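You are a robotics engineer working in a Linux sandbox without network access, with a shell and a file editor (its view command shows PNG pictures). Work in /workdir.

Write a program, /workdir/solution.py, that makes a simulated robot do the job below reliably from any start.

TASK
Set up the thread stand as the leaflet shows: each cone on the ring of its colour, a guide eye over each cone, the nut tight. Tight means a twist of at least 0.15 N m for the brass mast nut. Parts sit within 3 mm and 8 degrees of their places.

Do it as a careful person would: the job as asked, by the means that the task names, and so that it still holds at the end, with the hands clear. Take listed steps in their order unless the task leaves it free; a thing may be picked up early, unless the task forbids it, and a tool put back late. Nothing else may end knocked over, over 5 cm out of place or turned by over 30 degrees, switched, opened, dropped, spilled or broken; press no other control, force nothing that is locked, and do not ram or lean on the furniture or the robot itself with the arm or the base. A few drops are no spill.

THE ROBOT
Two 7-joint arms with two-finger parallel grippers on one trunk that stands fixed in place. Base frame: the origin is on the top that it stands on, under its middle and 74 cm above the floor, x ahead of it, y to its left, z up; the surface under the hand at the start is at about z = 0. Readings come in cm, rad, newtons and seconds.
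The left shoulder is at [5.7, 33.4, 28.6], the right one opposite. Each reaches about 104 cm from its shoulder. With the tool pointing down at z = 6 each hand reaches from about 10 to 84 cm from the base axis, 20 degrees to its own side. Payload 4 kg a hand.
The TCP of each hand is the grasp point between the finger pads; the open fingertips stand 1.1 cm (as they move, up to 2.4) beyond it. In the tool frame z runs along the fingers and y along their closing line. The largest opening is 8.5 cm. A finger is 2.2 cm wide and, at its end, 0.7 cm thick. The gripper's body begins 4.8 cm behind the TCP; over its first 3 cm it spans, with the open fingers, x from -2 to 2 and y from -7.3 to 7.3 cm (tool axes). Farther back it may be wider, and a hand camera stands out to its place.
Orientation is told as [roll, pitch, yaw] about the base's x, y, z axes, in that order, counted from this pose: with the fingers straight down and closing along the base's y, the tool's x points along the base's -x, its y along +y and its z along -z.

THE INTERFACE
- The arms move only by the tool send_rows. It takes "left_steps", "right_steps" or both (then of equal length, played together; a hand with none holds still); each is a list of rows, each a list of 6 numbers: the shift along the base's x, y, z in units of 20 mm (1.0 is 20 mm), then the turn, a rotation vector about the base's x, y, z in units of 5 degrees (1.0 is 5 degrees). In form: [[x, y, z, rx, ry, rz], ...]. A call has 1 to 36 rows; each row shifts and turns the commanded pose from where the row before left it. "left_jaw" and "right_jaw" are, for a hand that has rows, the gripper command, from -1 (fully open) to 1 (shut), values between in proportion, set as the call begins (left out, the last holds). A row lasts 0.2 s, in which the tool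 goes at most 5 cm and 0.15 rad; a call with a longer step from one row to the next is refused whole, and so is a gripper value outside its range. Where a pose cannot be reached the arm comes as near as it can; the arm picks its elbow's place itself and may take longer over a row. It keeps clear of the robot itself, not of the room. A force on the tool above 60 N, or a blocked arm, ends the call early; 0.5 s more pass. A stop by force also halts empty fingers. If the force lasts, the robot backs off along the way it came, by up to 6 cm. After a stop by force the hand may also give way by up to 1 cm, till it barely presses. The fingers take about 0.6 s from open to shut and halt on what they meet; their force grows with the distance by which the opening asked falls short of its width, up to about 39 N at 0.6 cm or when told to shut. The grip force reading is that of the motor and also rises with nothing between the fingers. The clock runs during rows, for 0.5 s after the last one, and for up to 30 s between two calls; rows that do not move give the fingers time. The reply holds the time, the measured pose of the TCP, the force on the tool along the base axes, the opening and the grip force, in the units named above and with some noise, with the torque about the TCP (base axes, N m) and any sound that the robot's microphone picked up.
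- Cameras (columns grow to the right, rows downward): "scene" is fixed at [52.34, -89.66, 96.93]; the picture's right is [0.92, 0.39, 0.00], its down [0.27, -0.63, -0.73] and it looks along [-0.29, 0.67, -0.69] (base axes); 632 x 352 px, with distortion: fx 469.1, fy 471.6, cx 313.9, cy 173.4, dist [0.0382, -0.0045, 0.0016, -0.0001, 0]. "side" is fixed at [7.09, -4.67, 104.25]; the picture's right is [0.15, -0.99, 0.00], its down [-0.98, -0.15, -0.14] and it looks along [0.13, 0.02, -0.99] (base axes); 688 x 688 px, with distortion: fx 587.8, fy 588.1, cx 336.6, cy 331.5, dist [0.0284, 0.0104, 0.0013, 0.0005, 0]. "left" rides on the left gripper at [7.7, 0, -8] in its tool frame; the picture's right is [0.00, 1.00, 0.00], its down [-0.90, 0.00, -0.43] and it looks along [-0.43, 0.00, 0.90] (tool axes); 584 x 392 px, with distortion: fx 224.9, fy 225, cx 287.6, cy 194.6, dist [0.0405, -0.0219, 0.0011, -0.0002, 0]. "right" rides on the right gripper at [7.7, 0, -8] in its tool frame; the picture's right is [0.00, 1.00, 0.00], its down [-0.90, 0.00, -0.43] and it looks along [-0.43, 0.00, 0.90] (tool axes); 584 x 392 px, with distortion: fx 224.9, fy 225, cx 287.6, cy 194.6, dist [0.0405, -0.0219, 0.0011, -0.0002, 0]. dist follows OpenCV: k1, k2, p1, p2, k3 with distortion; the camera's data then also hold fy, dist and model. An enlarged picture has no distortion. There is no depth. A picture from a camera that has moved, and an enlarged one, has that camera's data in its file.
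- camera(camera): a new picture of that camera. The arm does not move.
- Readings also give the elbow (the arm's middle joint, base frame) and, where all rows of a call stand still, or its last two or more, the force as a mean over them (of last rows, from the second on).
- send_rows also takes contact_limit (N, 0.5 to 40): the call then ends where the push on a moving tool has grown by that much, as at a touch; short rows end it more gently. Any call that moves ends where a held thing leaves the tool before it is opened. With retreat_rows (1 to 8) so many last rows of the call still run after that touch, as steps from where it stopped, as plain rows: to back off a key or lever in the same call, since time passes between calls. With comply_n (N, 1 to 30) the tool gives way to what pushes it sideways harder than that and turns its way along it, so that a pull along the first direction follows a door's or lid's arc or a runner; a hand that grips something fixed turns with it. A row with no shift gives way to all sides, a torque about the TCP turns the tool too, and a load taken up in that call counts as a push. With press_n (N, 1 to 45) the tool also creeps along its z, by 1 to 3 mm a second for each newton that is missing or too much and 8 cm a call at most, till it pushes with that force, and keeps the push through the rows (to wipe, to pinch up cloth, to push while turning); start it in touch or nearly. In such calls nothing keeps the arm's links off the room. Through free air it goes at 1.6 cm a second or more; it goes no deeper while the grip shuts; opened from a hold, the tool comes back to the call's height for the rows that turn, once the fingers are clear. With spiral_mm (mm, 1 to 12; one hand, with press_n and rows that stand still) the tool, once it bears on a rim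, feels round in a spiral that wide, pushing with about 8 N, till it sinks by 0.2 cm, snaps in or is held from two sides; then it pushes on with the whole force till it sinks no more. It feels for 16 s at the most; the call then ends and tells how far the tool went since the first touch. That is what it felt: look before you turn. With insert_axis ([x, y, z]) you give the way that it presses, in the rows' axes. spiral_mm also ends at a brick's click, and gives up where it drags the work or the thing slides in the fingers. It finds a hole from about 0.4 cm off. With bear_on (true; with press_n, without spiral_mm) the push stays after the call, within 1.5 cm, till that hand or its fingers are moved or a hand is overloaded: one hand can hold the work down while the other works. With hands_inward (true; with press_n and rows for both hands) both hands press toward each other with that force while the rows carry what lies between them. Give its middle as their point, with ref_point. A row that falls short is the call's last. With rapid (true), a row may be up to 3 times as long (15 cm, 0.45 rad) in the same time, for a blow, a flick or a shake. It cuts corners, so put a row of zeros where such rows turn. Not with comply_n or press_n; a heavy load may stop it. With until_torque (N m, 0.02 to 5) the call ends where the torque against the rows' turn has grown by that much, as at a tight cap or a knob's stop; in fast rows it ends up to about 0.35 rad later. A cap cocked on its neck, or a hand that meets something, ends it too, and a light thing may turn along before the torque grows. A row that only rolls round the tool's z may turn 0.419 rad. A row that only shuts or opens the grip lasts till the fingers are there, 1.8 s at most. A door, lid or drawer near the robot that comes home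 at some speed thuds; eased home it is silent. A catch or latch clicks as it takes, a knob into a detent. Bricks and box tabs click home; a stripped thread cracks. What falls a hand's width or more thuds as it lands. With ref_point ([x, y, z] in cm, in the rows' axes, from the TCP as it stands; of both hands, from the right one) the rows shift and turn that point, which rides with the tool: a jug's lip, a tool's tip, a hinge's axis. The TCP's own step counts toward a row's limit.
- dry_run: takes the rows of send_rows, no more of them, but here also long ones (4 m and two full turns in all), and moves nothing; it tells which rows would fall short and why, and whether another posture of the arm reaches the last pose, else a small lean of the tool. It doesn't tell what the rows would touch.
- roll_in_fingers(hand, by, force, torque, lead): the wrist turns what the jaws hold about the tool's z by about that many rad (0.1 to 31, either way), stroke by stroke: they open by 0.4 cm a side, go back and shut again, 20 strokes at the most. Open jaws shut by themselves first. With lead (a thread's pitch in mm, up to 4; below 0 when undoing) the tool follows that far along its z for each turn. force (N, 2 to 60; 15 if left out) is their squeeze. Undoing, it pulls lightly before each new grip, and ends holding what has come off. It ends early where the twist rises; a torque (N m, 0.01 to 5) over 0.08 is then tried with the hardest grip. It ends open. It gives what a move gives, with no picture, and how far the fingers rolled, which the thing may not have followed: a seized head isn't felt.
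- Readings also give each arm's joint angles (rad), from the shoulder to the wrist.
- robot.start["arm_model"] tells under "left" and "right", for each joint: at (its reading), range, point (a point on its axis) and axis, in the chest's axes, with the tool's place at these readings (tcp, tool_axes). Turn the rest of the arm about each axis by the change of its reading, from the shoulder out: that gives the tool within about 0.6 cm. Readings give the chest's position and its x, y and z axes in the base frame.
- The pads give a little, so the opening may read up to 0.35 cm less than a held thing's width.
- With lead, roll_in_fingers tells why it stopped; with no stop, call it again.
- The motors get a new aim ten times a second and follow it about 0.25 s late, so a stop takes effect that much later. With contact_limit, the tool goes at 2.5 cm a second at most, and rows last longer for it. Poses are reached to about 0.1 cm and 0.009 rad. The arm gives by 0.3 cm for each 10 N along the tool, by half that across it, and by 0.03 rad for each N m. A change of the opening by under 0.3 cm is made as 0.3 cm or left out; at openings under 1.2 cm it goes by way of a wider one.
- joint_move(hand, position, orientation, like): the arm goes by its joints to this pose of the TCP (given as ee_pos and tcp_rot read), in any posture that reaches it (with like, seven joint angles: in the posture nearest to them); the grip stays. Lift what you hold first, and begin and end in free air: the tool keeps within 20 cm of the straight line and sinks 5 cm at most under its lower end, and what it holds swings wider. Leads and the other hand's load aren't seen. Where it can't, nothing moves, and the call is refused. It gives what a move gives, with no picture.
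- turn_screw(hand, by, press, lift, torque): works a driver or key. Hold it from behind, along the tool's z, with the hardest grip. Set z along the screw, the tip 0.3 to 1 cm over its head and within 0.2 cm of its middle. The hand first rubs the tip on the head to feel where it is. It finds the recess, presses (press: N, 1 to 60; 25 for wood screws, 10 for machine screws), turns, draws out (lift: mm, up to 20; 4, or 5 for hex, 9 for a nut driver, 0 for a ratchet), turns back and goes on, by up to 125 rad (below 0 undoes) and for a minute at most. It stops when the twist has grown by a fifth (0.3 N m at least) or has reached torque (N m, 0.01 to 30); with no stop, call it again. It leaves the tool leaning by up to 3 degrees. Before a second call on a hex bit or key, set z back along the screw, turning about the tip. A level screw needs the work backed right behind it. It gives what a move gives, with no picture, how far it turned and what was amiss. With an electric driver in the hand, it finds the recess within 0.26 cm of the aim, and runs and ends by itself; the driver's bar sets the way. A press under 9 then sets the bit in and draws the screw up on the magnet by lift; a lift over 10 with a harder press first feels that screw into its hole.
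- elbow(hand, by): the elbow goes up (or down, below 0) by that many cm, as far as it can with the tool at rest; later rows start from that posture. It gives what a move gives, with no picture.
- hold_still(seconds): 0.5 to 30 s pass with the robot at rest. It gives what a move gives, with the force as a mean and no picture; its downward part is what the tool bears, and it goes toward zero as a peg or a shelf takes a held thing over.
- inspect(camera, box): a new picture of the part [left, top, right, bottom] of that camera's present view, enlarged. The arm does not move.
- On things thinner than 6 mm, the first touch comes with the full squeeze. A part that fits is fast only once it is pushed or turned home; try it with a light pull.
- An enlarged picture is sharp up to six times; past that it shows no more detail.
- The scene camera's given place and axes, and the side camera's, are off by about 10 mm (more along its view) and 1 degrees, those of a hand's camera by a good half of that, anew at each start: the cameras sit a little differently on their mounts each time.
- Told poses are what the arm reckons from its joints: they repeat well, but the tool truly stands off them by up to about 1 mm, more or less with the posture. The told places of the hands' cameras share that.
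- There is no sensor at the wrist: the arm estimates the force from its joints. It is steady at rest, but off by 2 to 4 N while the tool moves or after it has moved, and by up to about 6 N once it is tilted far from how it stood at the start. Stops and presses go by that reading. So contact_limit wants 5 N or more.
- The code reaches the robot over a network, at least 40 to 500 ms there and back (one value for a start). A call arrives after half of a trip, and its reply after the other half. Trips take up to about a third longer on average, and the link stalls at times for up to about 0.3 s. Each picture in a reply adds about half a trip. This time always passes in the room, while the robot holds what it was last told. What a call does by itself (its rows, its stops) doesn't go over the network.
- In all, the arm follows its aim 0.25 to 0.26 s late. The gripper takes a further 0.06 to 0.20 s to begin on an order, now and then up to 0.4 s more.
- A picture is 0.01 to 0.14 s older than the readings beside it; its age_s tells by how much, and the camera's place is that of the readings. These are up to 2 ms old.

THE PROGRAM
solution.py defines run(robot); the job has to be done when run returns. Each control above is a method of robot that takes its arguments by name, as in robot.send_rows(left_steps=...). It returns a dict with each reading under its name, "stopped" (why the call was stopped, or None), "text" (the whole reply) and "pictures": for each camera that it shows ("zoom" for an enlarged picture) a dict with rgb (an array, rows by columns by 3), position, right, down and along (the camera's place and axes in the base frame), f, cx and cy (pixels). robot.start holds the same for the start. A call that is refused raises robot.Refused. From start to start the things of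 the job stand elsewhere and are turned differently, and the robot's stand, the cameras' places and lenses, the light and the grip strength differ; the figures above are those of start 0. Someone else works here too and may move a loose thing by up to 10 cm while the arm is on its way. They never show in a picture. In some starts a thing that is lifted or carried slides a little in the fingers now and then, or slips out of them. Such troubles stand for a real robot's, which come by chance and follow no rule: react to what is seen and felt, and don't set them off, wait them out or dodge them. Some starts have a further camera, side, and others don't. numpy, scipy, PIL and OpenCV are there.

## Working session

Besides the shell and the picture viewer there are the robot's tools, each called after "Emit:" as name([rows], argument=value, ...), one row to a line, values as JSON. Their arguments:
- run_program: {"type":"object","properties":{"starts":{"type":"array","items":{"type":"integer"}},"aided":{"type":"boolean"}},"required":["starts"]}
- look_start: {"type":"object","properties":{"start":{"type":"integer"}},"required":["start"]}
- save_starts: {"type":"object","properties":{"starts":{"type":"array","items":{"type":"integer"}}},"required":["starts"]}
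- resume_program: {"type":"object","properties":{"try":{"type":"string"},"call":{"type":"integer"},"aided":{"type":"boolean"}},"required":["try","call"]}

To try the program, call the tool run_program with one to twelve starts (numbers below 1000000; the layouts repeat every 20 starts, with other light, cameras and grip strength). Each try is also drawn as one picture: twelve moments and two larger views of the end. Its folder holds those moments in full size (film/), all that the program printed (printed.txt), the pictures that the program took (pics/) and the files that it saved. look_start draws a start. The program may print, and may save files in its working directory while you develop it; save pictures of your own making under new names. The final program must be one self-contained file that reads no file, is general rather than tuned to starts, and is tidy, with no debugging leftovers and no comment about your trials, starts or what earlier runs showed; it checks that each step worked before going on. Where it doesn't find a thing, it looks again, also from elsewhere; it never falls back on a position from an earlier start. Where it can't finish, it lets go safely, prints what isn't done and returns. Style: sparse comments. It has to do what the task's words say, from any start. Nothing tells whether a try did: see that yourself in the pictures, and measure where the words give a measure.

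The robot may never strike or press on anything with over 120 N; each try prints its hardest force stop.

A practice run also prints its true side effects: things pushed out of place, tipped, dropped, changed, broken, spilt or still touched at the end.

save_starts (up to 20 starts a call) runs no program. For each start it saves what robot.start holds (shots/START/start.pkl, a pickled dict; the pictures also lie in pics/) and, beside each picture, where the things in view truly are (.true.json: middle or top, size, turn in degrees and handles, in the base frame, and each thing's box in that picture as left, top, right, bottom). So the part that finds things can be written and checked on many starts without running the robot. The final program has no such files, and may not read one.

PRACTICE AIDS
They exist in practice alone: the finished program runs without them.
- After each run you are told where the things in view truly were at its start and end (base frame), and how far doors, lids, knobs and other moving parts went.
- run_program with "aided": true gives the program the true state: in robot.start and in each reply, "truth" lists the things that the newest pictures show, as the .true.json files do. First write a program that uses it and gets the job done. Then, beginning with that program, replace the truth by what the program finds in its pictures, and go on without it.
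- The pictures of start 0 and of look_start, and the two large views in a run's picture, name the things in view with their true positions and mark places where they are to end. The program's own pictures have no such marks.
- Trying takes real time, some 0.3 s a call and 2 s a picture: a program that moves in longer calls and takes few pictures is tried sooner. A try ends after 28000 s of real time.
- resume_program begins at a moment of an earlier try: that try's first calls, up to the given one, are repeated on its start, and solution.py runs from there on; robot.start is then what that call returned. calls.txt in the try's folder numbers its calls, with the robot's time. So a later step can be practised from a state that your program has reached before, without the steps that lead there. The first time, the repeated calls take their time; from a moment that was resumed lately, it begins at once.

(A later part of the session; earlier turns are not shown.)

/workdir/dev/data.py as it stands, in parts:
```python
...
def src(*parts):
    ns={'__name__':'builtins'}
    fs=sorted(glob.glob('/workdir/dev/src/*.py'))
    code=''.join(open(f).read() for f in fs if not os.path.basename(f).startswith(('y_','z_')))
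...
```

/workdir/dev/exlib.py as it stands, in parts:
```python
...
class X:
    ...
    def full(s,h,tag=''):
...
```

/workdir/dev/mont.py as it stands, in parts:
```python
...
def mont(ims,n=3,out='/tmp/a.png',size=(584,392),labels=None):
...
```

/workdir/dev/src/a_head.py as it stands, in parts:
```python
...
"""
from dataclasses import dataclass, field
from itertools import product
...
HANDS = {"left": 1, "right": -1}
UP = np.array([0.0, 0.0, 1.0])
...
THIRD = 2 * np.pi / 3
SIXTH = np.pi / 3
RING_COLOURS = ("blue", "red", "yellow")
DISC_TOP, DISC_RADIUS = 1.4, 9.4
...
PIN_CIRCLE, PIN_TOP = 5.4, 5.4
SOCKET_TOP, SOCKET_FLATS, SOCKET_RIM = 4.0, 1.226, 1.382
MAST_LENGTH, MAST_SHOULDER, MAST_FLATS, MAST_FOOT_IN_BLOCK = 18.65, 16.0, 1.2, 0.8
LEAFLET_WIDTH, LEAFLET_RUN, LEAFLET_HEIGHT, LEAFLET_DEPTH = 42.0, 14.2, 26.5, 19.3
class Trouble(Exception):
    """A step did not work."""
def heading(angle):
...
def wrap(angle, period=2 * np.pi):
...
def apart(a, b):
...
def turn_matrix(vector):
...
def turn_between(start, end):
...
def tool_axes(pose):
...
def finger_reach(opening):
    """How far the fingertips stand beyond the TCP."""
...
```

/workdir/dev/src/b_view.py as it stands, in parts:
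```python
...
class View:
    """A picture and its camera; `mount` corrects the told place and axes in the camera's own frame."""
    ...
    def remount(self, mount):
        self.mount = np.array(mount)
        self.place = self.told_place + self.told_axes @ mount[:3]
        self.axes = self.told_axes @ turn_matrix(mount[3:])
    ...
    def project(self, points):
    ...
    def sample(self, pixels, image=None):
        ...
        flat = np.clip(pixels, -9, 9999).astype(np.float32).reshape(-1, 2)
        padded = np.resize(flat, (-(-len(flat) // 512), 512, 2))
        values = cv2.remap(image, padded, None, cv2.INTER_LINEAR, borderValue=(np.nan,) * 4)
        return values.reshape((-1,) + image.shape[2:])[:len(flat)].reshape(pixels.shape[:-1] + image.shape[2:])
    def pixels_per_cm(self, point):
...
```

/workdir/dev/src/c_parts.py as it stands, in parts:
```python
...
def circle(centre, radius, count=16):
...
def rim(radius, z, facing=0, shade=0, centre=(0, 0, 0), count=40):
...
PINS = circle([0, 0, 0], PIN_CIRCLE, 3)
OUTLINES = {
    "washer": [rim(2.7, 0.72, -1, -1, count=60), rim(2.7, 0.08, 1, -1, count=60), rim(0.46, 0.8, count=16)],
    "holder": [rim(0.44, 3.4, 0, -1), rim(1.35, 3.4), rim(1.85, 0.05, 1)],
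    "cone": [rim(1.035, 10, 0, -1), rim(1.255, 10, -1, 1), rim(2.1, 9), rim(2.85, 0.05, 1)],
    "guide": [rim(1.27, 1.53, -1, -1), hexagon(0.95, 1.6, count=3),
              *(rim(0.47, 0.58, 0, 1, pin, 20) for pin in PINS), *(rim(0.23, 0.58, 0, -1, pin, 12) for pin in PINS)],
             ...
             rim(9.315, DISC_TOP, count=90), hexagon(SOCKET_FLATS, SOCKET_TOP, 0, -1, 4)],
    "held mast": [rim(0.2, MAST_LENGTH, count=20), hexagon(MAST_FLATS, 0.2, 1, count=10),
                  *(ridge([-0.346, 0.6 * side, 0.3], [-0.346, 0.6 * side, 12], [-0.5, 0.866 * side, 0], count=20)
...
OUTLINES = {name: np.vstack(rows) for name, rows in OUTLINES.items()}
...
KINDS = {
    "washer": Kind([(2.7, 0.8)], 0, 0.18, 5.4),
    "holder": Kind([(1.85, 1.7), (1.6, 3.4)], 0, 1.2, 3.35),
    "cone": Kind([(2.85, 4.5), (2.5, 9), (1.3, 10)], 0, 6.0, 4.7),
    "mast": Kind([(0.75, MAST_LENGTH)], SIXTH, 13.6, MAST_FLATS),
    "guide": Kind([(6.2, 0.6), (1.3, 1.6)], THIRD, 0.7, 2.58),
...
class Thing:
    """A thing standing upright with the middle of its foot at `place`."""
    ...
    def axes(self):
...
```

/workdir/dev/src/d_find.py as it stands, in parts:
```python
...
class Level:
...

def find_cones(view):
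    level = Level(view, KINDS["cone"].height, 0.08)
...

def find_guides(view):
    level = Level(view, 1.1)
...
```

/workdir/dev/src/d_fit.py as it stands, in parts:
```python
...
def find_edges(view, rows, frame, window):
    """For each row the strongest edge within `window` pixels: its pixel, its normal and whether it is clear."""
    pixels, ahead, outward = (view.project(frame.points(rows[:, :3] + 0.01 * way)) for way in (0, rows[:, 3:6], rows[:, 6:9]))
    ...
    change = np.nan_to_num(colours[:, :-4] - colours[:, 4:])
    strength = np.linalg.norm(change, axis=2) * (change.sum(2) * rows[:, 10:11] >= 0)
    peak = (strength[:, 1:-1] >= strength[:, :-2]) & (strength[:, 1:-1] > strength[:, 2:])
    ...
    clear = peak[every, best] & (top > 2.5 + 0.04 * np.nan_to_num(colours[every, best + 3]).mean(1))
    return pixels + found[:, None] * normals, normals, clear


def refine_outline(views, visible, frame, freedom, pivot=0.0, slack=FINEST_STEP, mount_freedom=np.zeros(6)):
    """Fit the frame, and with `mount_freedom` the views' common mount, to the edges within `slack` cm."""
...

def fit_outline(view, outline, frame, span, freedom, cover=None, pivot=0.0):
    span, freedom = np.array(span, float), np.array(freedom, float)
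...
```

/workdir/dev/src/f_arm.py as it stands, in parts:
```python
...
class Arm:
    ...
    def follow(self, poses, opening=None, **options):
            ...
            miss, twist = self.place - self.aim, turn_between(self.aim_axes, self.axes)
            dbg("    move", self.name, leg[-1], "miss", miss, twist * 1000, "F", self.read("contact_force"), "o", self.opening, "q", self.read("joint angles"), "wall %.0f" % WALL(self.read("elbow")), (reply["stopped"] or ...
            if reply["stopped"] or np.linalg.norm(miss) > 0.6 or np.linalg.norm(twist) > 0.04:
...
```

View /tmp/a.png

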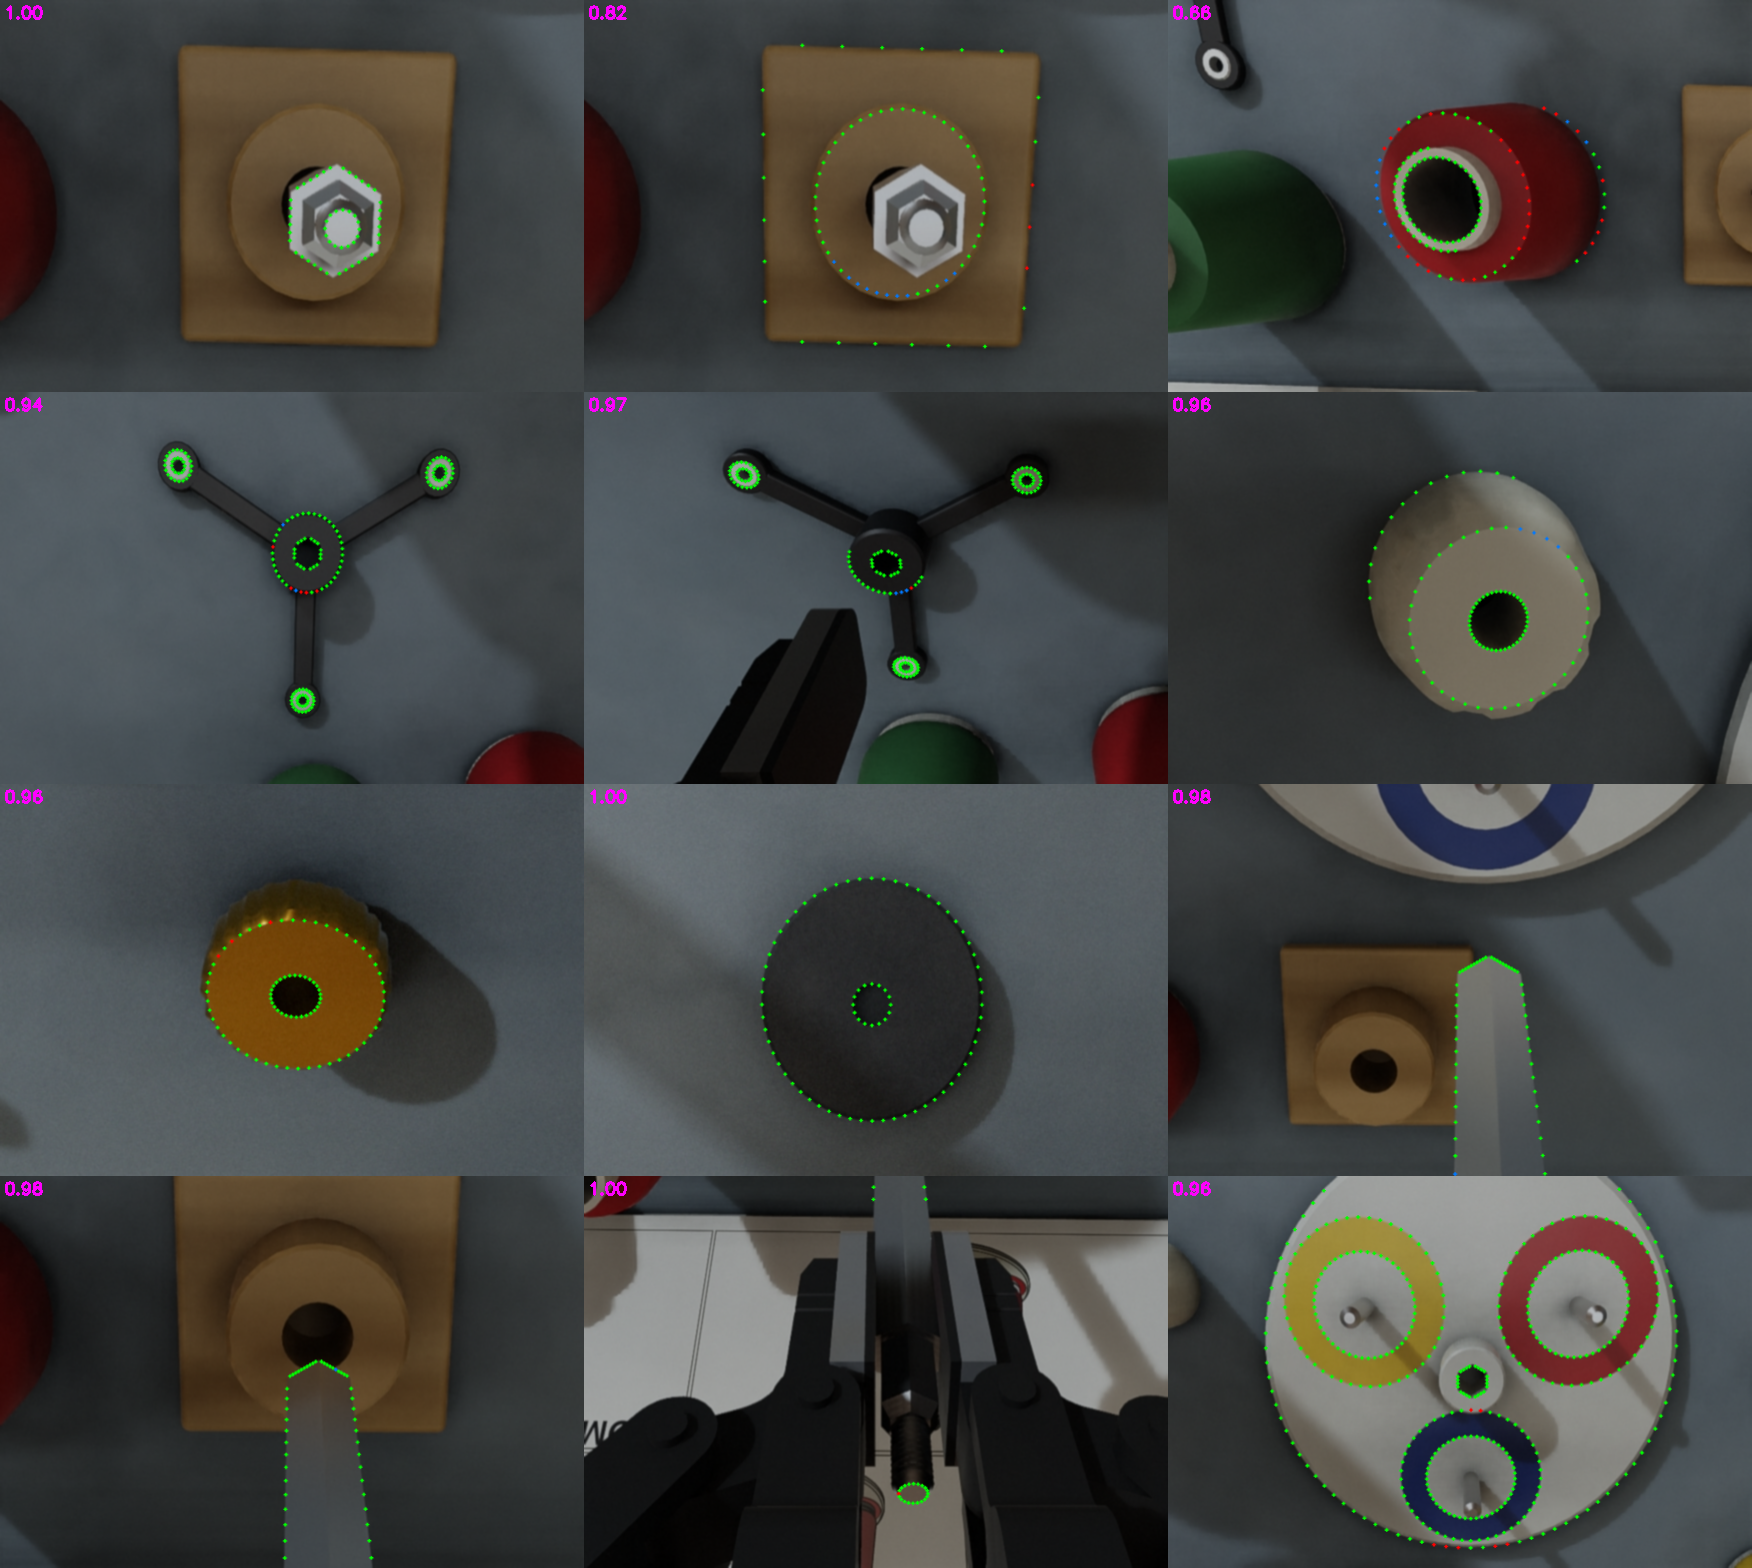

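```bash
cd /workdir/dev/src
python3 - <<'E'
s=open('d_fit.py').read()
a=s.index('def fit_outline')
s=s[:a]+'''def fit_outline(views, outline, frame, span, freedom, cover=None, pivot=0.0):
    """Search the first view, then fit to all; `freedom` tells how far each shift and turn is likely to go."""
    rows = visible_rows(views[0], outline, frame, cover)
    if len(rows) >= 16:
        frame = search_outline(views[0], rows, frame, np.array(span, float), pivot)
    visible = [visible_rows(view, outline, frame, cover) for view in views]
    if len(visible[0]) < 16:
        return Frame(frame.place, frame.axes)
    return refine_outline(views, visible, frame, np.array(freedom, float), pivot)


'''
s=s.replace("strength = np.linalg.norm(change, axis=2) * (change.sum(2) * rows[:, 10:11] >= 0)","strength = np.linalg.norm(change, axis=2) * ((change.max(2) + change.min(2)) * rows[:, 10:11] >= 0)")
open('d_fit.py','w').write(s)
s=open('b_view.py').read()
s=s.replace('''        padded = np.resize(flat, (-(-len(flat) // 512), 512, 2))
''','''        padded = np.resize(flat, (len(flat) // 512 + 1, 512, 2))
''')
open('b_view.py','w').write(s)
s=open('c_parts.py').read()
s=s.replace("rim(2.1, 9)","rim(2.05, 9)")
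open('c_parts.py','w').write(s)
s=open('a_head.py').read()
s=s.replace("from dataclasses import dataclass, field","from dataclasses import dataclass")
s=s.replace("SOCKET_TOP, SOCKET_FLATS, SOCKET_RIM = 4.0, 1.226, 1.382","SOCKET_TOP, SOCKET_FLOOR, SOCKET_FLATS = 4.0, 1.0, 1.226")
open('a_head.py','w').write(s)
E
cat > g_scene.py <<'E'
# Knowing where things are

SAFE_HEIGHT = 13.5
YAWS = np.arange(48) * 2 * np.pi / 48
TILES = [[x, y, x + 219, y + 147] for x, y in product((0, 182, 365), (0, 105))]
LOOKOUTS = [[(31, 18, 42, 0, 0), (25, 19, 36, 0, 0.28)],
            [(36, 52, 42, 0.8, 0), (44, 6, 42, 0, 0.2), (8, 14, 36, -1.5, 0.2), (16, 62, 42, 1.5, 0.1), (52, 34, 42, 0, 0.3)]]
LEAST_MATCH = {"base": 0.55, "block": 0.55, "cone": 0.5, "mast": 0.6}


class Scene:
    """What is known of the table, and the ways to look at it."""

    def __init__(self, robot):
        self.rig = Rig(robot)
        self.arms = [Arm(self.rig, name) for name in HANDS]
        self.things, self.leaflets, self.resting = [], [], set()
        self.base = None

    def obstacles(self, arm=None, without=(), above=0.0):
        posts = [post for thing in self.things if thing not in without for post in thing.posts() if post[4] > above]
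        balls = [ball for other in self.arms if arm and other is not arm for ball in other.balls()]
        return Obstacles(ROBOT_POSTS + posts, balls, self.leaflets)

    def cover(self, arm, thing):
        """What may hide the thing from the arm's camera."""
        around = self.obstacles(without=[thing], above=thing.place[2] + 0.1)
        balls = hand_balls(arm.opening)
        return Obstacles(around.posts, np.c_[arm.place + balls[:, :3] @ arm.axes.T, balls[:, 3]], [])

    def go_to_any(self, arm, poses, margin=2.0):
        """Take the first of the poses that is clear and in reach."""
        poses, obstacles = np.array(poses, float), self.obstacles(arm)
        fit = arm.can_take(poses) & (obstacles.clearance(poses, 8.5) > margin)
        return any(arm.travel(pose, obstacles, floor=SAFE_HEIGHT + 2.5) for pose in poses[fit][:5])

    def rest(self, arm):
        if arm not in self.resting:
            polar = [(radius, arm.side * np.radians(bearing), 42, twist, 0) for bearing in (55, 35, 80, 110, 15, 130, -10)
                     for radius, twist in product((30, 22), (np.clip(arm.to_polar(arm.pose)[3], 1.0, 4.5), 2.6))]
            if not self.go_to_any(arm, arm.from_polar(polar), 8.0):
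                raise Trouble(f"the {arm.name} arm has no way out")
            self.resting.add(arm)

    def use(self, arm):
        self.rest(next(other for other in self.arms if other is not arm))
        self.resting.discard(arm)
        if self.base and not arm.calibrated and apart(arm.shoulder, self.base.place) < 68:
            self.calibrate(arm)

    def calibrate(self, arm):
        """Fit the camera's true place on the hand to pictures of the base from four sides."""
        views, visible = [], []
        twists = np.radians([35, 120, 205, 290])
        bearing = np.arctan2(*(self.base.place - arm.shoulder)[1::-1])
        for twist in sorted(twists, reverse=bool(arm.to_polar(arm.pose)[3] > 2.8)):
            yaws = bearing + arm.side * (twist + np.array([0, 0.3, -0.3]))
            poses = [arm.camera_pose(self.base.place + height * UP - back * heading(yaw), yaw)
                     for height in (33, 40) for back in (6, 11, 1) for yaw in yaws]
            if self.go_to_any(arm, poses):
                view = arm.look_at(circle(self.base.place + DISC_TOP * UP, DISC_RADIUS), 2.5)
                cover = self.cover(arm, self.base)
                frame = fit_outline([view], OUTLINES["base"], Frame(self.base.place, self.base.axes),
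                                    [3, 3, 0, 0, 0, 0.2], [1, 1, 1.5, 0.02, 0.02, 0.1], cover)
                if frame.match > LEAST_MATCH["base"]:
                    views.append(view)
                    visible.append(find_edges_of(view, frame, cover))
                    self.base.place, self.base.yaw = frame.place * [1, 1, 0], frame.yaw
        if len(views) < 2:
            raise Trouble("the base was not seen well enough to set the camera by")
        frame, arm.mount, spread = fit_mount(views, visible, Frame(self.base.place, self.base.axes))
        dbg("  mount", arm.name, arm.mount[:3], arm.mount[3:] * 1000, len(views), "spread %.2f" % spread, TRUE(self.base, frame))
        if spread > 0.6:
            raise Trouble("the pictures of the base do not agree")
        self.base.place, self.base.yaw = frame.place, frame.yaw
        arm.calibrated = True

    def fit(self, arm, thing, span, rise=0.0):
        """Where the thing stands, within `span` cm of where it is thought to, or None."""
        frame, outline = Frame(thing.place, thing.axes), OUTLINES[thing.kind]
        period = KINDS[thing.kind].period
        view = arm.look_at(frame.points(outline[:, :3]), span + 0.5)
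        turn = min(period / 2, 0.25 * span if thing.kind == "base" else period)
        rise = rise if arm.calibrated else 1.5
        frame = fit_outline([view], outline, frame, [span, span, 0.3 * (rise > 0.25), 0, 0, turn],
                            [1, 1, rise, 0, 0, 0.1 * (period > 0)], self.cover(arm, thing))
        dbg("  fit", thing.kind, thing.colour, frame.place, "yaw %.3f match %.2f" % (frame.yaw, frame.match), TRUE(thing, frame))
        if thing.kind == "cone" and cone_colour(view, frame.place + KINDS["cone"].height * UP)[0] != thing.colour:
            return None
        return frame if frame.match > LEAST_MATCH.get(thing.kind, 0.62) else None

    def measure(self, arm, thing, span):
        frame = self.fit(arm, thing, span)
        if frame:
            thing.place, thing.yaw = np.r_[frame.place[:2], thing.place[2]], frame.yaw
        return frame is not None

    def is_new(self, found, camera):
        room = Obstacles(ROBOT_POSTS, [], self.leaflets)
        if room.gap(np.linspace(found.place + KINDS[found.kind].height * UP, camera, 30)).min() < -1.2:
            return False
        return all(apart(found.place, thing.place) > 0.8 * max(KINDS[thing.kind].radius, KINDS[found.kind].radius) + 1
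                   for thing in self.things)

    def scan(self, arm, kinds):
        """Add the things of these kinds that the arm's camera shows from where it is."""
        views = [arm.picture(box) for box in ([None] if "base" in kinds else TILES)]
        found = [thing for view in views for kind in kinds for thing in FINDERS[kind](view)]
        refuted = []
        for thing in sorted(found, key=lambda thing: (-KINDS[thing.kind].height, -thing.score)):
            doubts = sum(other.kind == thing.kind and apart(other.place, thing.place) < 1 for other in refuted)
            if not doubts and self.is_new(thing, views[0].place):
                (self.things if self.measure(arm, thing, 0.8) else refuted).append(thing)

    def search(self, missing, near):
        """Look from one place after another until `missing()` names no more kinds."""
        for lookouts, arm in product(LOOKOUTS, sorted(self.arms, key=lambda arm: apart(arm.shoulder, near))):
            for x, y, z, yaw, lean in lookouts:
                kinds = missing()
                if not kinds:
                    return
                self.use(arm)
                poses = [(x - back, arm.side * y, z, arm.side * (yaw + turn), lean) for back in (0, 6) for turn in (0, 0.6, 1.2)]
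                dbg("lookout", arm.name, x, y, kinds)
                if self.go_to_any(arm, poses, 4.0):
                    self.scan(arm, kinds)

    def find_base(self):
        """Find the base, anew if it has been moved, and take along what stands on it."""
        old, near = self.base, self.base.place if self.base else np.array([26.0, 0, 0])
        riders = [thing for thing in self.things if old and thing is not old and apart(thing.place, old.place) < PIN_CIRCLE + 1]
        self.things = [thing for thing in self.things if thing is not old and thing not in riders]
        self.base = None
        self.search(lambda: [] if self.all_of("base") else ["base"], near)
        self.base = next(iter(self.all_of("base")), old)
        self.things += riders + [old] * (old is not None and self.base is old)
        if self.base is old:
            raise Trouble("the base was not found")
        if old:
            self.base.yaw = old.yaw + wrap(self.base.yaw - old.yaw, THIRD)
            for thing in riders:
                thing.place = self.base.place + self.base.axes @ old.axes.T @ (thing.place - old.place)
                thing.yaw += self.base.yaw - old.yaw

    def all_of(self, kind):
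        return [thing for thing in self.things if thing.kind == kind]

    def find_leaflets(self, near):
        views = [View(self.rig.call("camera", camera=name)["pictures"][name]) for name in self.rig.robot.start["pictures"]]
        leaflet, score = find_leaflet(views, near)
        dbg("leaflet", np.array(leaflet), "%.2f" % score, TRUE_LEAFLET(leaflet))
        if score > 0.8:
            self.leaflets = [leaflet] + [other for other in self.leaflets if apart(other, leaflet) > LEAFLET_WIDTH / 2]


E
cat > h_job.py <<'E'
# The job

LEANS = np.radians([0, 8, 15, 22, 29])
SPARE_OPENING = 1.6
TOUCH = 7.0
NUT_TORQUE, NUT_LEAD = 0.22, 1.0


@dataclass(eq=False)
class Step:
    """A part, the kind of thing that takes it, its seat in that thing's frame, and how far it slides on."""
    kind: str
    host: str
    seat: np.ndarray
    entry: float
    colour: str = ""
    part: Thing = None

    def __str__(self):
        return f"{self.colour} {self.kind}".strip()


def grip_poses(kind, place, yaws, lean):
    """Poses in which the fingertips hold an upright part; a leaning hand takes it nearer to their lower corner."""
    part, offset = KINDS[kind], 0.6 * min(lean / 0.25, 1)
    poses = np.zeros((len(yaws), 5))
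    poses[:, 3], poses[:, 4] = yaws, lean
    tips = place + (part.tips + (1.1 - offset) * np.sin(lean)) * UP
    poses[:, :3] = tips - tool_axes(poses) @ [-offset, 0, finger_reach(part.width)]
    return poses


def raised(poses, by):
    return poses + by * np.eye(5)[2]


def lift_from(kind, place):
    """How far the hand goes up from a grip at this place for the fingers to clear the part, and the part all else."""
    return max(SAFE_HEIGHT - place[2], KINDS[kind].height - KINDS[kind].tips + 2.5)


def load_balls(kind, below):
    """Balls about the TCP that fill a part whose foot hangs `below` under it."""
    ring = circle([0, 0, 0.5 - below], KINDS[kind].radius, 10)
    core = np.linspace([0, 0, 1.2 - below], [0, 0, 0], 6)
    return np.vstack([np.c_[ring, np.full(10, 0.5)], np.c_[core, np.full(6, 1.2)]])


class Job(Scene):
    def __init__(self, robot):
        super().__init__(robot)
        self.steps = [Step("washer", "base", pin + DISC_TOP * UP, 4.0) for pin in PINS]
        self.steps += [Step("holder", "base", pin + 2.2 * UP, 3.2) for pin in PINS]
        self.steps += [Step("cone", "base", pin + 2.2 * UP, 3.4) for pin in PINS]
        self.steps += [Step("mast", "base", SOCKET_FLOOR * UP, SOCKET_TOP - SOCKET_FLOOR),
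                       Step("guide", "mast", MAST_SHOULDER * UP, MAST_LENGTH - MAST_SHOULDER),
                       Step("nut", "guide", (MAST_LENGTH - MAST_SHOULDER - 0.15) * UP, 0.15)]
        self.tight = False
        self.held = None
        self.blocked = set()

    # Taking stock

    def loose(self, kind, colour=""):
        fitted = [step.part for step in self.steps]
        return [thing for thing in self.all_of(kind) if thing not in fitted and colour in ("", thing.colour)]

    def missing(self):
        wanted = [(step.kind, step.colour) for step in self.steps if not step.part]
        short = {kind for kind, colour in wanted if len(self.loose(kind, colour)) < wanted.count((kind, colour))}
        return sorted("block" if kind == "mast" else kind for kind in short)

    def scan(self, arm, kinds):
        super().scan(arm, kinds if "base" in kinds else sorted({*kinds, "cone"}))
        if not self.all_of("mast"):
            self.things += [Thing("mast", block.place + MAST_FOOT_IN_BLOCK * UP) for block in self.all_of("block")[:1]]

    def get_ready(self):
        self.find_leaflets(np.array([26.0, 10.0, 0]))
        self.find_base()
        arm = min(self.arms, key=lambda arm: apart(arm.shoulder, self.base.place))
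        self.use(arm)
        view = arm.look_at(circle(self.base.place, DISC_RADIUS), 1.0)
        colours = [ring_colour(view, self.base.place + self.base.axes @ pin + DISC_TOP * UP) for pin in PINS]
        dbg("rings", colours)
        if sorted(colours) != sorted(RING_COLOURS):
            raise Trouble("the rings' colours could not be told")
        for step, colour in zip((step for step in self.steps if step.kind == "cone"), colours):
            step.colour = colour
        self.search(self.missing, self.base.place)
        self.find_leaflets(self.base.place)

    def host_of(self, step):
        return self.base if step.host == "base" else next(other.part for other in self.steps if other.kind == step.host)

    def seat_of(self, step):
        host = self.host_of(step)
        return Thing(step.kind, host.place + host.axes @ step.seat, self.base.yaw, step.colour)

    # Planning

    def stance_costs(self, arm, thing, lean, without=()):
        """For each of YAWS past the thing's own, the cost of holding it where it stands."""
        poses = grip_poses(thing.kind, thing.place, thing.yaw + YAWS, lean)
        lift = lift_from(thing.kind, thing.place)
        column = np.concatenate([raised(poses, rise) for rise in (0, 1.5, 3.5, lift / 2, lift)])
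        obstacles = self.obstacles(without=[thing, *without], above=thing.place[2] + 0.1)
        gap = obstacles.clearance(column, KINDS[thing.kind].width + SPARE_OPENING).reshape(5, -1).min(0)
        reach = arm.reach_margin(column).reshape(5, -1).min(0)
        twist = arm.to_polar(poses)[:, 3]
        costs = 4 * np.maximum(1.5 - gap, 0) + 0.3 * np.maximum(4 - gap, 0) + np.maximum(3 - reach, 0) + 3 * ((twist - 2.85) / 2.7) ** 4
        return np.where((gap > 0.1) & (reach > 0) & arm.can_take(poses), costs, np.inf)

    def transfers(self, thing, seat, leans=LEANS):
        """Ways (cost, arm, lean, yaw) to pick the thing up so that it can be put at the seat, the best first."""
        period = KINDS[thing.kind].period or YAWS[1]
        turns = YAWS[:, None] - YAWS
        pairs = np.where(np.abs(wrap(turns, period)) < 0.01, 0, np.inf)
        if thing.kind == "mast":
            pairs[np.abs(wrap(YAWS, SIXTH)) > 0.01] = np.inf
        ways = []
        for arm, lean in product(self.arms, leans):
            picks = self.stance_costs(arm, thing, lean)
            if np.isfinite(picks).any() and (arm, lean, *seat.place.round()) not in self.blocked:
                twists = [arm.to_polar(grip_poses(end.kind, end.place, end.yaw + YAWS, lean))[:, 3] for end in (thing, seat)]
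                costs = pairs + self.stance_costs(arm, seat, lean, [thing]) + 0.3 * np.abs(twists[0][:, None] - twists[1])
                costs = costs.min(1) + picks + 9 * lean + 1.5 * (arm in self.resting)
                costs += 0.2 * np.abs(twists[0] - arm.to_polar(arm.pose)[3])
                ways += [(costs[k], arm, lean, thing.yaw + YAWS[k]) for k in best_apart(costs, 3)]
        return sorted(ways, key=lambda way: way[0])

    def free_spots(self, thing):
        """Places on the table round the base with room for the thing, the roomiest first."""
        spots = np.vstack([circle(self.base.place, radius, 24) for radius in (15, 19, 23)])
        gaps = self.obstacles(without=[thing]).gap(spots + 0.3 * UP) - KINDS[thing.kind].radius
        order = np.argsort(-np.minimum(gaps, 6), kind="stable")
        return [Thing(thing.kind, spots[k], thing.yaw, thing.colour) for k in order if gaps[k] > 1.5 and spots[k, 0] > 10]

    # Handling

    def look_down_on(self, arm, thing, load=(), yaws=YAWS, lean=0.0):
        """Bring the camera straight over a tall thing."""
        camera = thing.place + (KINDS[thing.kind].height + 16.5) * UP
        poses = np.array([arm.camera_pose(camera, yaw, lean) for yaw in yaws])
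        obstacles = self.obstacles(arm, [self.held])
        turning = np.abs(arm.to_polar(poses)[:, 3] - arm.to_polar(arm.pose)[3])
        costs = np.where(arm.can_take(poses) & (obstacles.clearance(poses, arm.opening, load) > 1.5), turning, np.inf)
        return any(arm.travel(poses[k], obstacles, load, floor=poses[k, 2]) for k in best_apart(costs, 3))

    def lose(self, thing):
        self.things = [other for other in self.things if other is not thing and (thing.kind, other.kind) != ("mast", "block")]
        raise Trouble(f"the {thing.kind} is not where it was")

    def pick(self, thing, ways):
        """Take the thing in the first of the ways that the arm can go; gives that arm."""
        kind = KINDS[thing.kind]
        lift = lift_from(thing.kind, thing.place)
        for _, arm, lean, yaw in ways[:6]:
            self.use(arm)
            grip = grip_poses(thing.kind, thing.place, [yaw], lean)[0]
            dbg("pick", thing.kind, thing.place, arm.name, np.degrees([lean, yaw]), "cost %.1f" % _)
            if arm.travel(raised(grip, lift), self.obstacles(arm), floor=SAFE_HEIGHT + 2.5,
                          then=raised(grip, np.linspace(lift, 0, 4)[:, None]), opening=kind.width + SPARE_OPENING):
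                break
        else:
            raise Trouble(f"no arm gets to the {thing.kind}")
        planned = thing.place
        for rise, span in ((min(lift, kind.height - kind.tips + 1.5), 1.5), (0, 0.5)):
            if thing.kind != "mast" and not self.measure(arm, thing, span):
                self.lose(thing)
            if apart(thing.place, planned) > 1.0:
                raise Trouble(f"the {thing.kind} has been moved")
            grip = grip_poses(thing.kind, thing.place, [yaw], lean)[0]
            if rise:
                arm.slide(raised(grip, lift))
            if not arm.slide(raised(grip, rise), contact_limit=TOUCH):
                raise Trouble(f"the hand met something on its way to the {thing.kind}")
        arm.set_jaws(max(kind.width - 1.0, 0))
        self.held = thing
        self.hold = Frame((thing.place - arm.place) @ arm.axes, arm.axes.T @ turn_matrix((thing.yaw if kind.period == THIRD else yaw) * UP))
        self.width = arm.opening
        dbg("  gripped", arm.opening, arm.read("grasp_force"))
        if abs(arm.opening - kind.width) > 0.5:
            raise Trouble(f"the {thing.kind} is not between the fingers")
        arm.shift_to(grip[2] + 3.5, 0.9)
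        arm.shift_to(grip[2] + lift)
        self.check_hold(arm)
        return arm

    def held_frame(self, arm):
        return Frame(arm.place + arm.axes @ self.hold.place, arm.axes @ self.hold.axes)

    def check_hold(self, arm):
        self.held.place = self.held_frame(arm).place
        if arm.opening < self.width - 0.55:
            thing, self.held = self.held, None
            self.things.remove(thing)
            DROP(self, arm, thing)
            raise Trouble(f"the {thing.kind} slipped out of the fingers")

    def measure_hold(self, arm):
        """See how the part sits in the fingers now."""
        self.check_hold(arm)
        thing, guess = self.held, self.held_frame(arm)
        kind, outline = KINDS[thing.kind], OUTLINES["held mast" if thing.kind == "mast" else thing.kind]
        if thing.kind == "mast":
            views = [arm.look_at(guess.points(np.array([[0, 0, z]])), margin) for z, margin in ((1.0, 2.5), (MAST_LENGTH - 1, 2.0))]
        else:
            views = [arm.look_at(guess.points(outline[:, :3]), 0.8)]
        keyed = kind.period == THIRD
        for span in ([0.2, 0.2, 0, 0, 0, 0.03 * keyed], [0.8, 0.8 if keyed else 0.2, 0.8, 0.2 * keyed, 0.2, 0.1 * keyed]):
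            frame = fit_outline(views, outline, guess, span, [0.3, 0.3, 0.15, 0.03 if keyed else 0.005, 0.03, 0.05 * keyed],
                                self.cover(arm, thing), kind.tips + 0.4)
            dbg("  hold", thing.kind, (frame.place - guess.place) @ guess.axes, turn_between(guess.axes, frame.axes) @ guess.axes * 1000, "match %.2f" % frame.match, TRUE(thing, frame))
            if frame.match > LEAST_MATCH.get(thing.kind, 0.62):
                self.hold = Frame((frame.place - arm.place) @ arm.axes, arm.axes.T @ frame.axes)
                return True
        return False

    def pose_for(self, arm, seat, yaw=None):
        """The hand's pose that stands the held part upright at the seat, turned as near to `yaw` as it may be."""
        pose = np.r_[0, 0, 0, arm.pose[3] if yaw is None else yaw, 0]
        pose[4] = np.arctan2(self.hold.axes[0, 2], -self.hold.axes[2, 2])
        period = KINDS[seat.kind].period
        if period:
            pose[3] += wrap(seat.yaw - Frame(pose[:3], tool_axes(pose) @ self.hold.axes).yaw, period)
        pose[:3] = seat.place - tool_axes(pose) @ self.hold.place
        return pose

    def carry(self, arm, seat, lean):
        """Bring the held part over the seat."""
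        thing, lift = self.held, lift_from(seat.kind, seat.place)
        costs = self.stance_costs(arm, seat, lean, [thing])
        poses = np.array([self.pose_for(arm, seat, seat.yaw + yaw) for yaw in YAWS])
        costs = costs[np.round((poses[:, 3] - seat.yaw) / YAWS[1]).astype(int) % len(YAWS)]
        costs += 0.3 * np.abs(arm.to_polar(poses)[:, 3] - arm.to_polar(arm.pose)[3]) + np.abs(poses[:, 3] - seat.yaw - YAWS)
        below = poses[0, 2] - seat.place[2]
        for k in best_apart(costs, 4):
            arrived = arm.travel(raised(poses[k], lift), self.obstacles(arm, [thing]), load_balls(seat.kind, below),
                                 floor=SAFE_HEIGHT + below, then=raised(poses[k], np.linspace(lift, 0, 4)[:, None]))
            self.check_hold(arm)
            if arrived:
                return True
        self.blocked.add((arm, lean, *seat.place.round()))
        return False

    def let_go(self, arm):
        """Open the fingers where the part stands and go straight up."""
        thing, self.held = self.held, None
        thing.place = self.held_frame(arm).place
        arm.set_jaws(arm.opening + 1.2)
        arm.shift_to(arm.pose[2] + lift_from(thing.kind, thing.place))

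    def put_aside(self, arm, lean, spots):
        """Stand the held part on the table at the first of the spots that the arm gets to."""
        thing = self.held
        spot = next((spot for spot in spots[:8] if self.carry(arm, spot, lean)), None)
        if not spot:
            raise Trouble(f"there is no place to put the {thing.kind} down")
        self.measure_hold(arm)
        pose = self.pose_for(arm, spot)
        arm.slide(raised(pose, 5), contact_limit=TOUCH)
        arm.slide(raised(pose, -0.03), 0.4, contact_limit=TOUCH)
        self.check_hold(arm)
        self.let_go(arm)
        thing.place, thing.yaw = spot.place, spot.yaw

    def sight_seat(self, arm, step):
        """The seat as the camera of the carrying hand sees it."""
        host = self.host_of(step)
        frame = self.fit(arm, host, 0.5, 0.2 * (step.host == "base")) or self.fit(arm, host, 2.5, 0.2)
        if not frame:
            return None
        host.place, host.yaw = np.r_[frame.place[:2], host.place[2]], frame.yaw
        return Thing(step.kind, frame.points(step.seat[None])[0], frame.yaw, step.colour)

    def insert(self, arm, step):
        """Put the held part on its seat; it hangs over it."""
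        if step.host != "base":
            hover = arm.pose
            self.look_down_on(arm, self.host_of(Step("", "mast", UP, 0)), load_balls(step.kind, 4), [hover[3]], hover[4])
        seat = self.sight_seat(arm, step)
        if not seat:
            raise Trouble(f"the {step.host} is not where it was")
        self.measure_hold(arm)
        pose = self.pose_for(arm, seat)
        arm.slide(np.r_[pose[:2], arm.pose[2], pose[3:]])
        arm.slide(raised(pose, step.entry + 1.0), contact_limit=TOUCH)
        self.check_hold(arm)
        if step.host == "base":
            seat = self.sight_seat(arm, step) or seat
        self.measure_hold(arm)
        pose = self.pose_for(arm, seat)
        arm.slide(raised(pose, step.entry + 0.4), 0.3)
        arm.slide(raised(pose, -0.3), 0.25, contact_limit=TOUCH)
        self.check_hold(arm)
        short = self.held_frame(arm).place[2] - seat.place[2]
        dbg("  inserted: short %.2f" % short, "F", arm.read("contact_force"))
        PEEK(self, arm, "seated")
        return seat, short

    def fit_part(self, step):
        if not self.loose(step.kind, step.colour):
            self.search(self.missing, self.base.place)
        if not self.loose(step.kind, step.colour):
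            raise Trouble(f"no {step} was found")
        seat, leans = self.seat_of(step), LEANS[:1] if step.kind == "nut" else LEANS
        if step.kind == "mast":
            thing = self.loose("mast")[0]
            arm = min(self.arms, key=lambda arm: apart(arm.shoulder, thing.place) + 15 * (arm in self.resting))
            self.use(arm)
            if not (self.look_down_on(arm, thing) and self.measure(arm, thing, 1.2)):
                self.lose(thing)
        options = [(thing, self.transfers(thing, seat, leans)) for thing in self.loose(step.kind, step.colour)]
        thing, ways = min(options, key=lambda option: option[1][0][0] if option[1] else np.inf)
        if not ways:
            for spot in self.free_spots(thing)[:20]:
                ways = self.transfers(thing, spot) if self.transfers(spot, seat, leans) else []
                if ways:
                    break
            arm = self.pick(thing, ways)
            self.put_aside(arm, self.lean, [spot])
            return
        arm = self.pick(thing, ways)
        if not self.carry(arm, seat, self.lean):
            self.put_aside(arm, self.lean, self.free_spots(thing))
            return
        seat, short = self.insert(arm, step)
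        if step.kind == "nut":
            self.screw(arm)
        self.let_go(arm)
        thing.yaw = seat.yaw
        frame = self.fit(arm, thing, 0.5, 0.3)
        step.part = thing

    def screw(self, arm):
        for _ in range(5):
            reply = self.rig.call("roll_in_fingers", hand=arm.name, by=31, force=20, torque=NUT_TORQUE, lead=NUT_LEAD)
            dbg("  roll", reply["text"])
            arm.resync()
            PEEK(self, arm, "rolled")
            if "twist" in (reply["stopped"] or ""):
                break


def best_apart(costs, most):
    """Indices of the lowest finite costs, no two of them close together round the circle."""
    picks = []
    for k in np.argsort(costs):
        if np.isfinite(costs[k]) and len(picks) < most and all(abs(wrap(k - other, len(costs))) > 3 for other in picks):
            picks.append(k)
    return picks


def run(robot):
    job = Job(SPY(robot))
    try:
        job.get_ready()
        for step in job.steps:
            for _ in range(3):
                if not step.part:
                    dbg("STEP", str(step), job.rig.readings["t"])
                    job.fit_part(step)
        for arm in job.arms:
            job.rest(arm)
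    except Trouble as trouble:
        print("Not done:", trouble)
E
python3 - <<'E'
s=open('h_job.py').read()
s=s.replace("        self.held = thing\n        self.hold","        self.held, self.lean = thing, lean\n        self.hold")
open('h_job.py','w').write(s)
s=open('d_fit.py').read()
a=s.index('def refine_outline'); b=s.index('def fit_outline')
s=s[:a]+'''def edge_misses(views, edges, frame):
    return np.concatenate([np.sum((view.project(frame.points(points)) - pixels) * normals, 1)
                           for view, (points, pixels, normals) in zip(views, edges)])


def soften(misses, softness):
    """Residuals in which stray edges count little, and many edge points as a few dozen."""
    return np.sign(misses) * np.sqrt(np.log1p((misses / softness) ** 2) * 40 / max(len(misses), 40))


def refine_outline(views, visible, frame, freedom, pivot):
    basis = np.diag(freedom)[freedom > 0]
    sharpness = np.mean([view.pixels_per_cm(frame.place + pivot * UP) for view in views])
    shares = np.zeros(len(basis))
    for reach in (0.15, 0.1, 0.05, 0.025, 0):
        window = np.ceil(max(reach * sharpness, 3))
        edges = [find_edges(view, rows, frame.moved(shares @ basis, pivot), window) for view, rows in zip(views, visible)]
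        shares = least_squares(lambda trial: np.r_[soften(edge_misses(views, edges, frame.moved(trial @ basis, pivot)), window / 4), trial],
                               shares, max_nfev=15).x
    fitted = frame.moved(shares @ basis, pivot)
    close = np.abs(edge_misses(views, edges, fitted)) < 0.8 + 0.012 * sharpness
    fitted.match = close.sum() / sum(len(rows) for rows in visible)
    SHOW(views, visible, fitted, edges)
    return fitted


def fit_mount(views, edges, frame):
    """The base's frame and the camera's mount that agree best with edges found in several views, and the miss in pixels."""
    def misses(values):
        return edge_misses([view.remount(values[3:]) for view in views], edges, frame.moved(values[:3] @ np.eye(6)[[0, 1, 5]]))

    values = least_squares(lambda trial: np.r_[misses(trial), trial[3:] / ([1.0] * 3 + [0.015] * 3)], np.zeros(9), loss="soft_l1").x
    return frame.moved(values[:3] @ np.eye(6)[[0, 1, 5]]), values[3:], float(np.median(np.abs(misses(values))))


'''+s[b:]
s=s.replace('''its pixel, its normal and whether it is clear."""''','''of the clear ones the points, pixels and normals."""''')
s=s.replace("    return pixels + found[:, None] * normals, normals, clear","    return rows[clear, :3], (pixels + found[:, None] * normals)[clear], normals[clear]")
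open('d_fit.py','w').write(s)
s=open('g_scene.py').read()
s=s.replace("visible.append(find_edges_of(view, frame, cover))",'edges.append(find_edges(view, visible_rows(view, OUTLINES["base"], frame, cover), frame, 3))').replace("views, visible = [], []","views, edges = [], []").replace("fit_mount(views, visible,","fit_mount(views, edges,")
open('g_scene.py','w').write(s)
s=open('b_view.py').read()
s=s.replace("        self.mount = np.array(mount)\n","")
open('b_view.py','w').write(s)
s=open('d_find.py').read()
a=s.index('def find_cones'); b=s.index('def find_guides')
s=s[:a]+'''def cone_colour(view, top):
    """The commonest colour of the thread under a cone's white tube, and its share."""
    white = typical(log_colours(view, circle(top, 1.14)))
    names = [colour_name(tint) for tint in log_colours(view, circle(top - UP, 1.8, 24)) - white]
    colour = max(("green", *RING_COLOURS), key=names.count)
    return colour, names.count(colour) / len(names)


def find_cones(view):
    level = Level(view, KINDS["cone"].height, 0.08)
    pale = level.colours.min(2)
    contrasts = level.around(pale, 1.14, 16) - np.maximum(level.around(pale, 0.75, 16), level.around(pale, 0.3, 16))
    for place, score in level.peaks(contrasts, 2, 0.2):
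        colour, share = cone_colour(view, place)
        FEAT("cone", place, score, share)
        if score > 0.35 and share > 0.35:
            yield Thing("cone", on_foot(place, "cone"), colour=colour, score=score)


'''+s[b:]
open('d_find.py','w').write(s)
s=open('f_arm.py').read()
s=s.replace(''', "q", self.read("joint angles"), "wall %.0f" % WALL(self.read("elbow")), (reply["stopped"] or "")[:90], reply.get("sound", ""))''',''', (reply["stopped"] or "")[:200], reply.get("sound", ""))''')
open('f_arm.py','w').write(s)
E
cat > y_dbg.py <<'E'


import pickle, time, builtins, traceback
_LOG = open("dbg.txt", "w")
_ST = dict(truth=[], n=0, calls=0, t0=time.time())
def dbg(*a):
    builtins.print(*[np.array2string(np.asarray(x, float), precision=2, suppress_small=True, separator=",", max_line_width=999).replace(" ", "") if isinstance(x, np.ndarray) else x for x in a], file=_LOG, flush=True)
def FEAT(*a): pass
def SPY(robot):
    class Rec:
        Refused = robot.Refused; start = robot.start
        def __getattr__(s, k):
            def f(**kw):
                _ST["calls"] += 1
                r = getattr(robot, k)(**kw)
                if r.get("truth") and r.get("pictures"): _ST["truth"] = r["truth"]
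                _ST["last"] = r
                return r
            return f
    _ST["truth"] = _ST["first"] = robot.start.get("truth") or []
    return Rec()
_NAMES = {'washer': 'felt washer', 'holder': 'cone holder', 'cone': 'thread cone', 'guide': 'thread guide', 'nut': 'brass mast nut', 'block': 'mast block', 'base': 'stand base', 'mast': 'stand mast'}
def TRUE(thing, frame):
    tag = "#%d c%d" % (_ST["n"], _ST["calls"])
    ts = [t for t in _ST["truth"] if t["name"].endswith(_NAMES[thing.kind])]
    if not ts: return tag
    mid = frame.points(np.array([[0, 0, {"base": 2.7}.get(thing.kind, KINDS[thing.kind].height / 2)]]))[0]
    t = min(ts, key=lambda t: np.linalg.norm(mid - t["centre"]))
    return tag + " true-err " + str(np.round(mid - t["centre"], 2).tolist()) + (" %.1f" % np.degrees(wrap(frame.yaw - np.radians(t["yaw"] + 90), KINDS[thing.kind].period)) if KINDS[thing.kind].period else "")
def TRUE_LEAFLET(l):
    ts = [t for t in _ST["first"] + _ST["truth"] if t["name"] == "leaflet"]
    if not ts: return ""
    t = min(ts, key=lambda t: apart(t["centre"], l)); yaw = np.radians(t["yaw"] + 90); c = np.array(t["centre"]) - 9.65 * heading(yaw)
    return "true-err " + str(np.round(np.array(l) - [c[0], c[1], yaw], 2).tolist())
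def SHOW(views, visible, fitted, edges):
    _ST["n"] += 1
    for i, (v, rows, (pts, px, n)) in enumerate(zip(views, visible, edges)):
        im = v.rgb.clip(0, 255).astype(np.uint8).copy()
        for u in v.project(fitted.points(rows[:, :3])): cv2.circle(im, tuple(np.round(u * 16).astype(int)), 18, (0, 120, 255), -1, cv2.LINE_AA, 4)
        uv = v.project(fitted.points(pts))
        for u, r in zip(uv, ((uv - px) * n).sum(1)): cv2.circle(im, tuple(np.round(u * 16).astype(int)), 20, (0, 255, 0) if abs(r) < 1.2 else (255, 0, 0), -1, cv2.LINE_AA, 4)
        cv2.imwrite("fit%03d%s.jpg" % (_ST["n"], "ab"[i]), im[:, :, ::-1])
def PEEK(job, arm, tag):
    _ST["n"] += 1
    v = arm.look_at(arm.place + 2 * arm.axes[:, 2], 5)
    cv2.imwrite("fit%03da.jpg" % _ST["n"], v.rgb.clip(0, 255).astype(np.uint8)[:, :, ::-1])
    dbg("  peek", tag, "#%d c%d" % (_ST["n"], _ST["calls"]), [(t["name"][-6:], t["centre"], t["yaw"]) for t in _ST["truth"] if apart(t["centre"], arm.place) < 3])
def DROP(job, arm, thing):
    dbg("DROP", thing.kind, arm.place, _ST["last"]["text"][-300:])
    arm.picture()
E
cat > ../build.py <<'E'
import glob,os,re,sys
final='final' in sys.argv
fs=sorted(glob.glob('/workdir/dev/src/*.py'))
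code=''.join(open(f).read() for f in fs if not (final and os.path.basename(f).startswith(('y_','z_'))))
if final:
    code=''.join(l for l in code.splitlines(True) if not re.match(r'\s*(dbg|FEAT|SHOW|PEEK|DROP)\(',l)).replace('SPY(robot)','robot')
compile(code,'solution.py','exec')
open('/workdir/solution.py','w').write(code); print(len(code.splitlines()),'lines')
E
cat > ../show.py <<'E'
import sys,glob,cv2; sys.path.insert(0,'/workdir/dev')
from mont import mont
d=sorted(glob.glob('/workdir/runs/'+sys.argv[1]+'*'))[0]
fs=[f for n in sys.argv[2:] for f in sorted(glob.glob(d+'/fit%03d?.jpg'%int(n)))]
mont([cv2.imread(f)[:,:,::-1] for f in fs],labels=[f[-8:-4] for f in fs],n=min(len(fs),4 if len(fs)>9 else 3),size=(438,294) if len(fs)>9 else (584,392))
E
cd /workdir; python3 dev/build.py; python3 -m pyflakes solution.py 2>/dev/null | head; python3 - <<'E'
import sys,time; sys.path.insert(0,'dev')
from data import *
S=src(); globals().update({k:v for k,v in S.items() if not k.startswith('__')})
S['FEAT']=lambda *a:None
import json
for k in range(20):
    st=pickle.load(open('shots/%d/start.pkl'%k,'rb'))
    T=[t for f in glob.glob('shots/%d/pics/*.true.json'%k) for t in (lambda j:j if isinstance(j,list) else j.get('things',j))(json.load(open(f)))]
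    views=[View(p) for p in st['pictures'].values()]
    l,s=find_leaflet(views,np.array([26.,10,0]))
    ts=[t for t in T if t['name']=='leaflet']
    t=min(ts,key=lambda t:apart(t['centre'],l)); yaw=np.radians(t['yaw']+90); c=np.array(t['centre'])-9.65*heading(yaw)
    b=[t for t in T if 'stand base' in t['name']]
    print(k,len(views),np.array(l),'err',np.array(l)-[c[0],c[1],yaw],round(s,2),b[0]['centre'] if b else None,[[(f.place[:2].round().tolist(),round(float(f.score),2)) for f in find_bases(v)] for v in views])
E
```

```text
1423 lines
0 4 [ 49.44 -10.38  -0.08] err [ 0.78  0.85 -0.06] 1.73 [26.5, 0.2, 2.7] [[([24.0, 0.0], 0.39)], [], [([27.0, 0.0], 0.29)], [([27.0, -0.0], 0.38)]]
1 4 [54.81 -7.91 -0.04] err [ 0.66 -0.98 -0.02] 2.02 [24.6, -7.2, 2.7] [[([26.0, -8.0], 0.38)], [], [], [([25.0, -9.0], 0.4)]]
2 4 [53.9  17.23  0.03] err [-0.35 -0.9   0.01] 1.9 [30.1, 5.0, 2.7] [[([32.0, 5.0], 0.37)], [([30.0, 5.0], 0.4)], [], [([30.0, 5.0], 0.4)]]
3 4 [50.14  5.96  0.09] err [ 1.59 -1.01  0.11] 1.47 [24.2, 6.2, 2.7] [[([26.0, 7.0], 0.29)], [], [], [([24.0, 7.0], 0.4)]]
4 4 [ 53.22 -10.42   0.03] err [-0.73  0.58  0.03] 1.97 [25.6, -9.2, 2.7] [[([25.0, -8.0], 0.38)], [], [], []]
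5 4 [41.56 -5.72 -0.81] err [ 0.08  0.46 -0.02] 1.59 [27.8, 10.2, 2.7] [[([27.0, 11.0], 0.4)], [([28.0, 11.0], 0.36)], [], [([29.0, 9.0], 0.35)]]Traceback (most recent call last):
  File "<stdin>", line 12, in <module>
ValueError: min() iterable argument is empty
```

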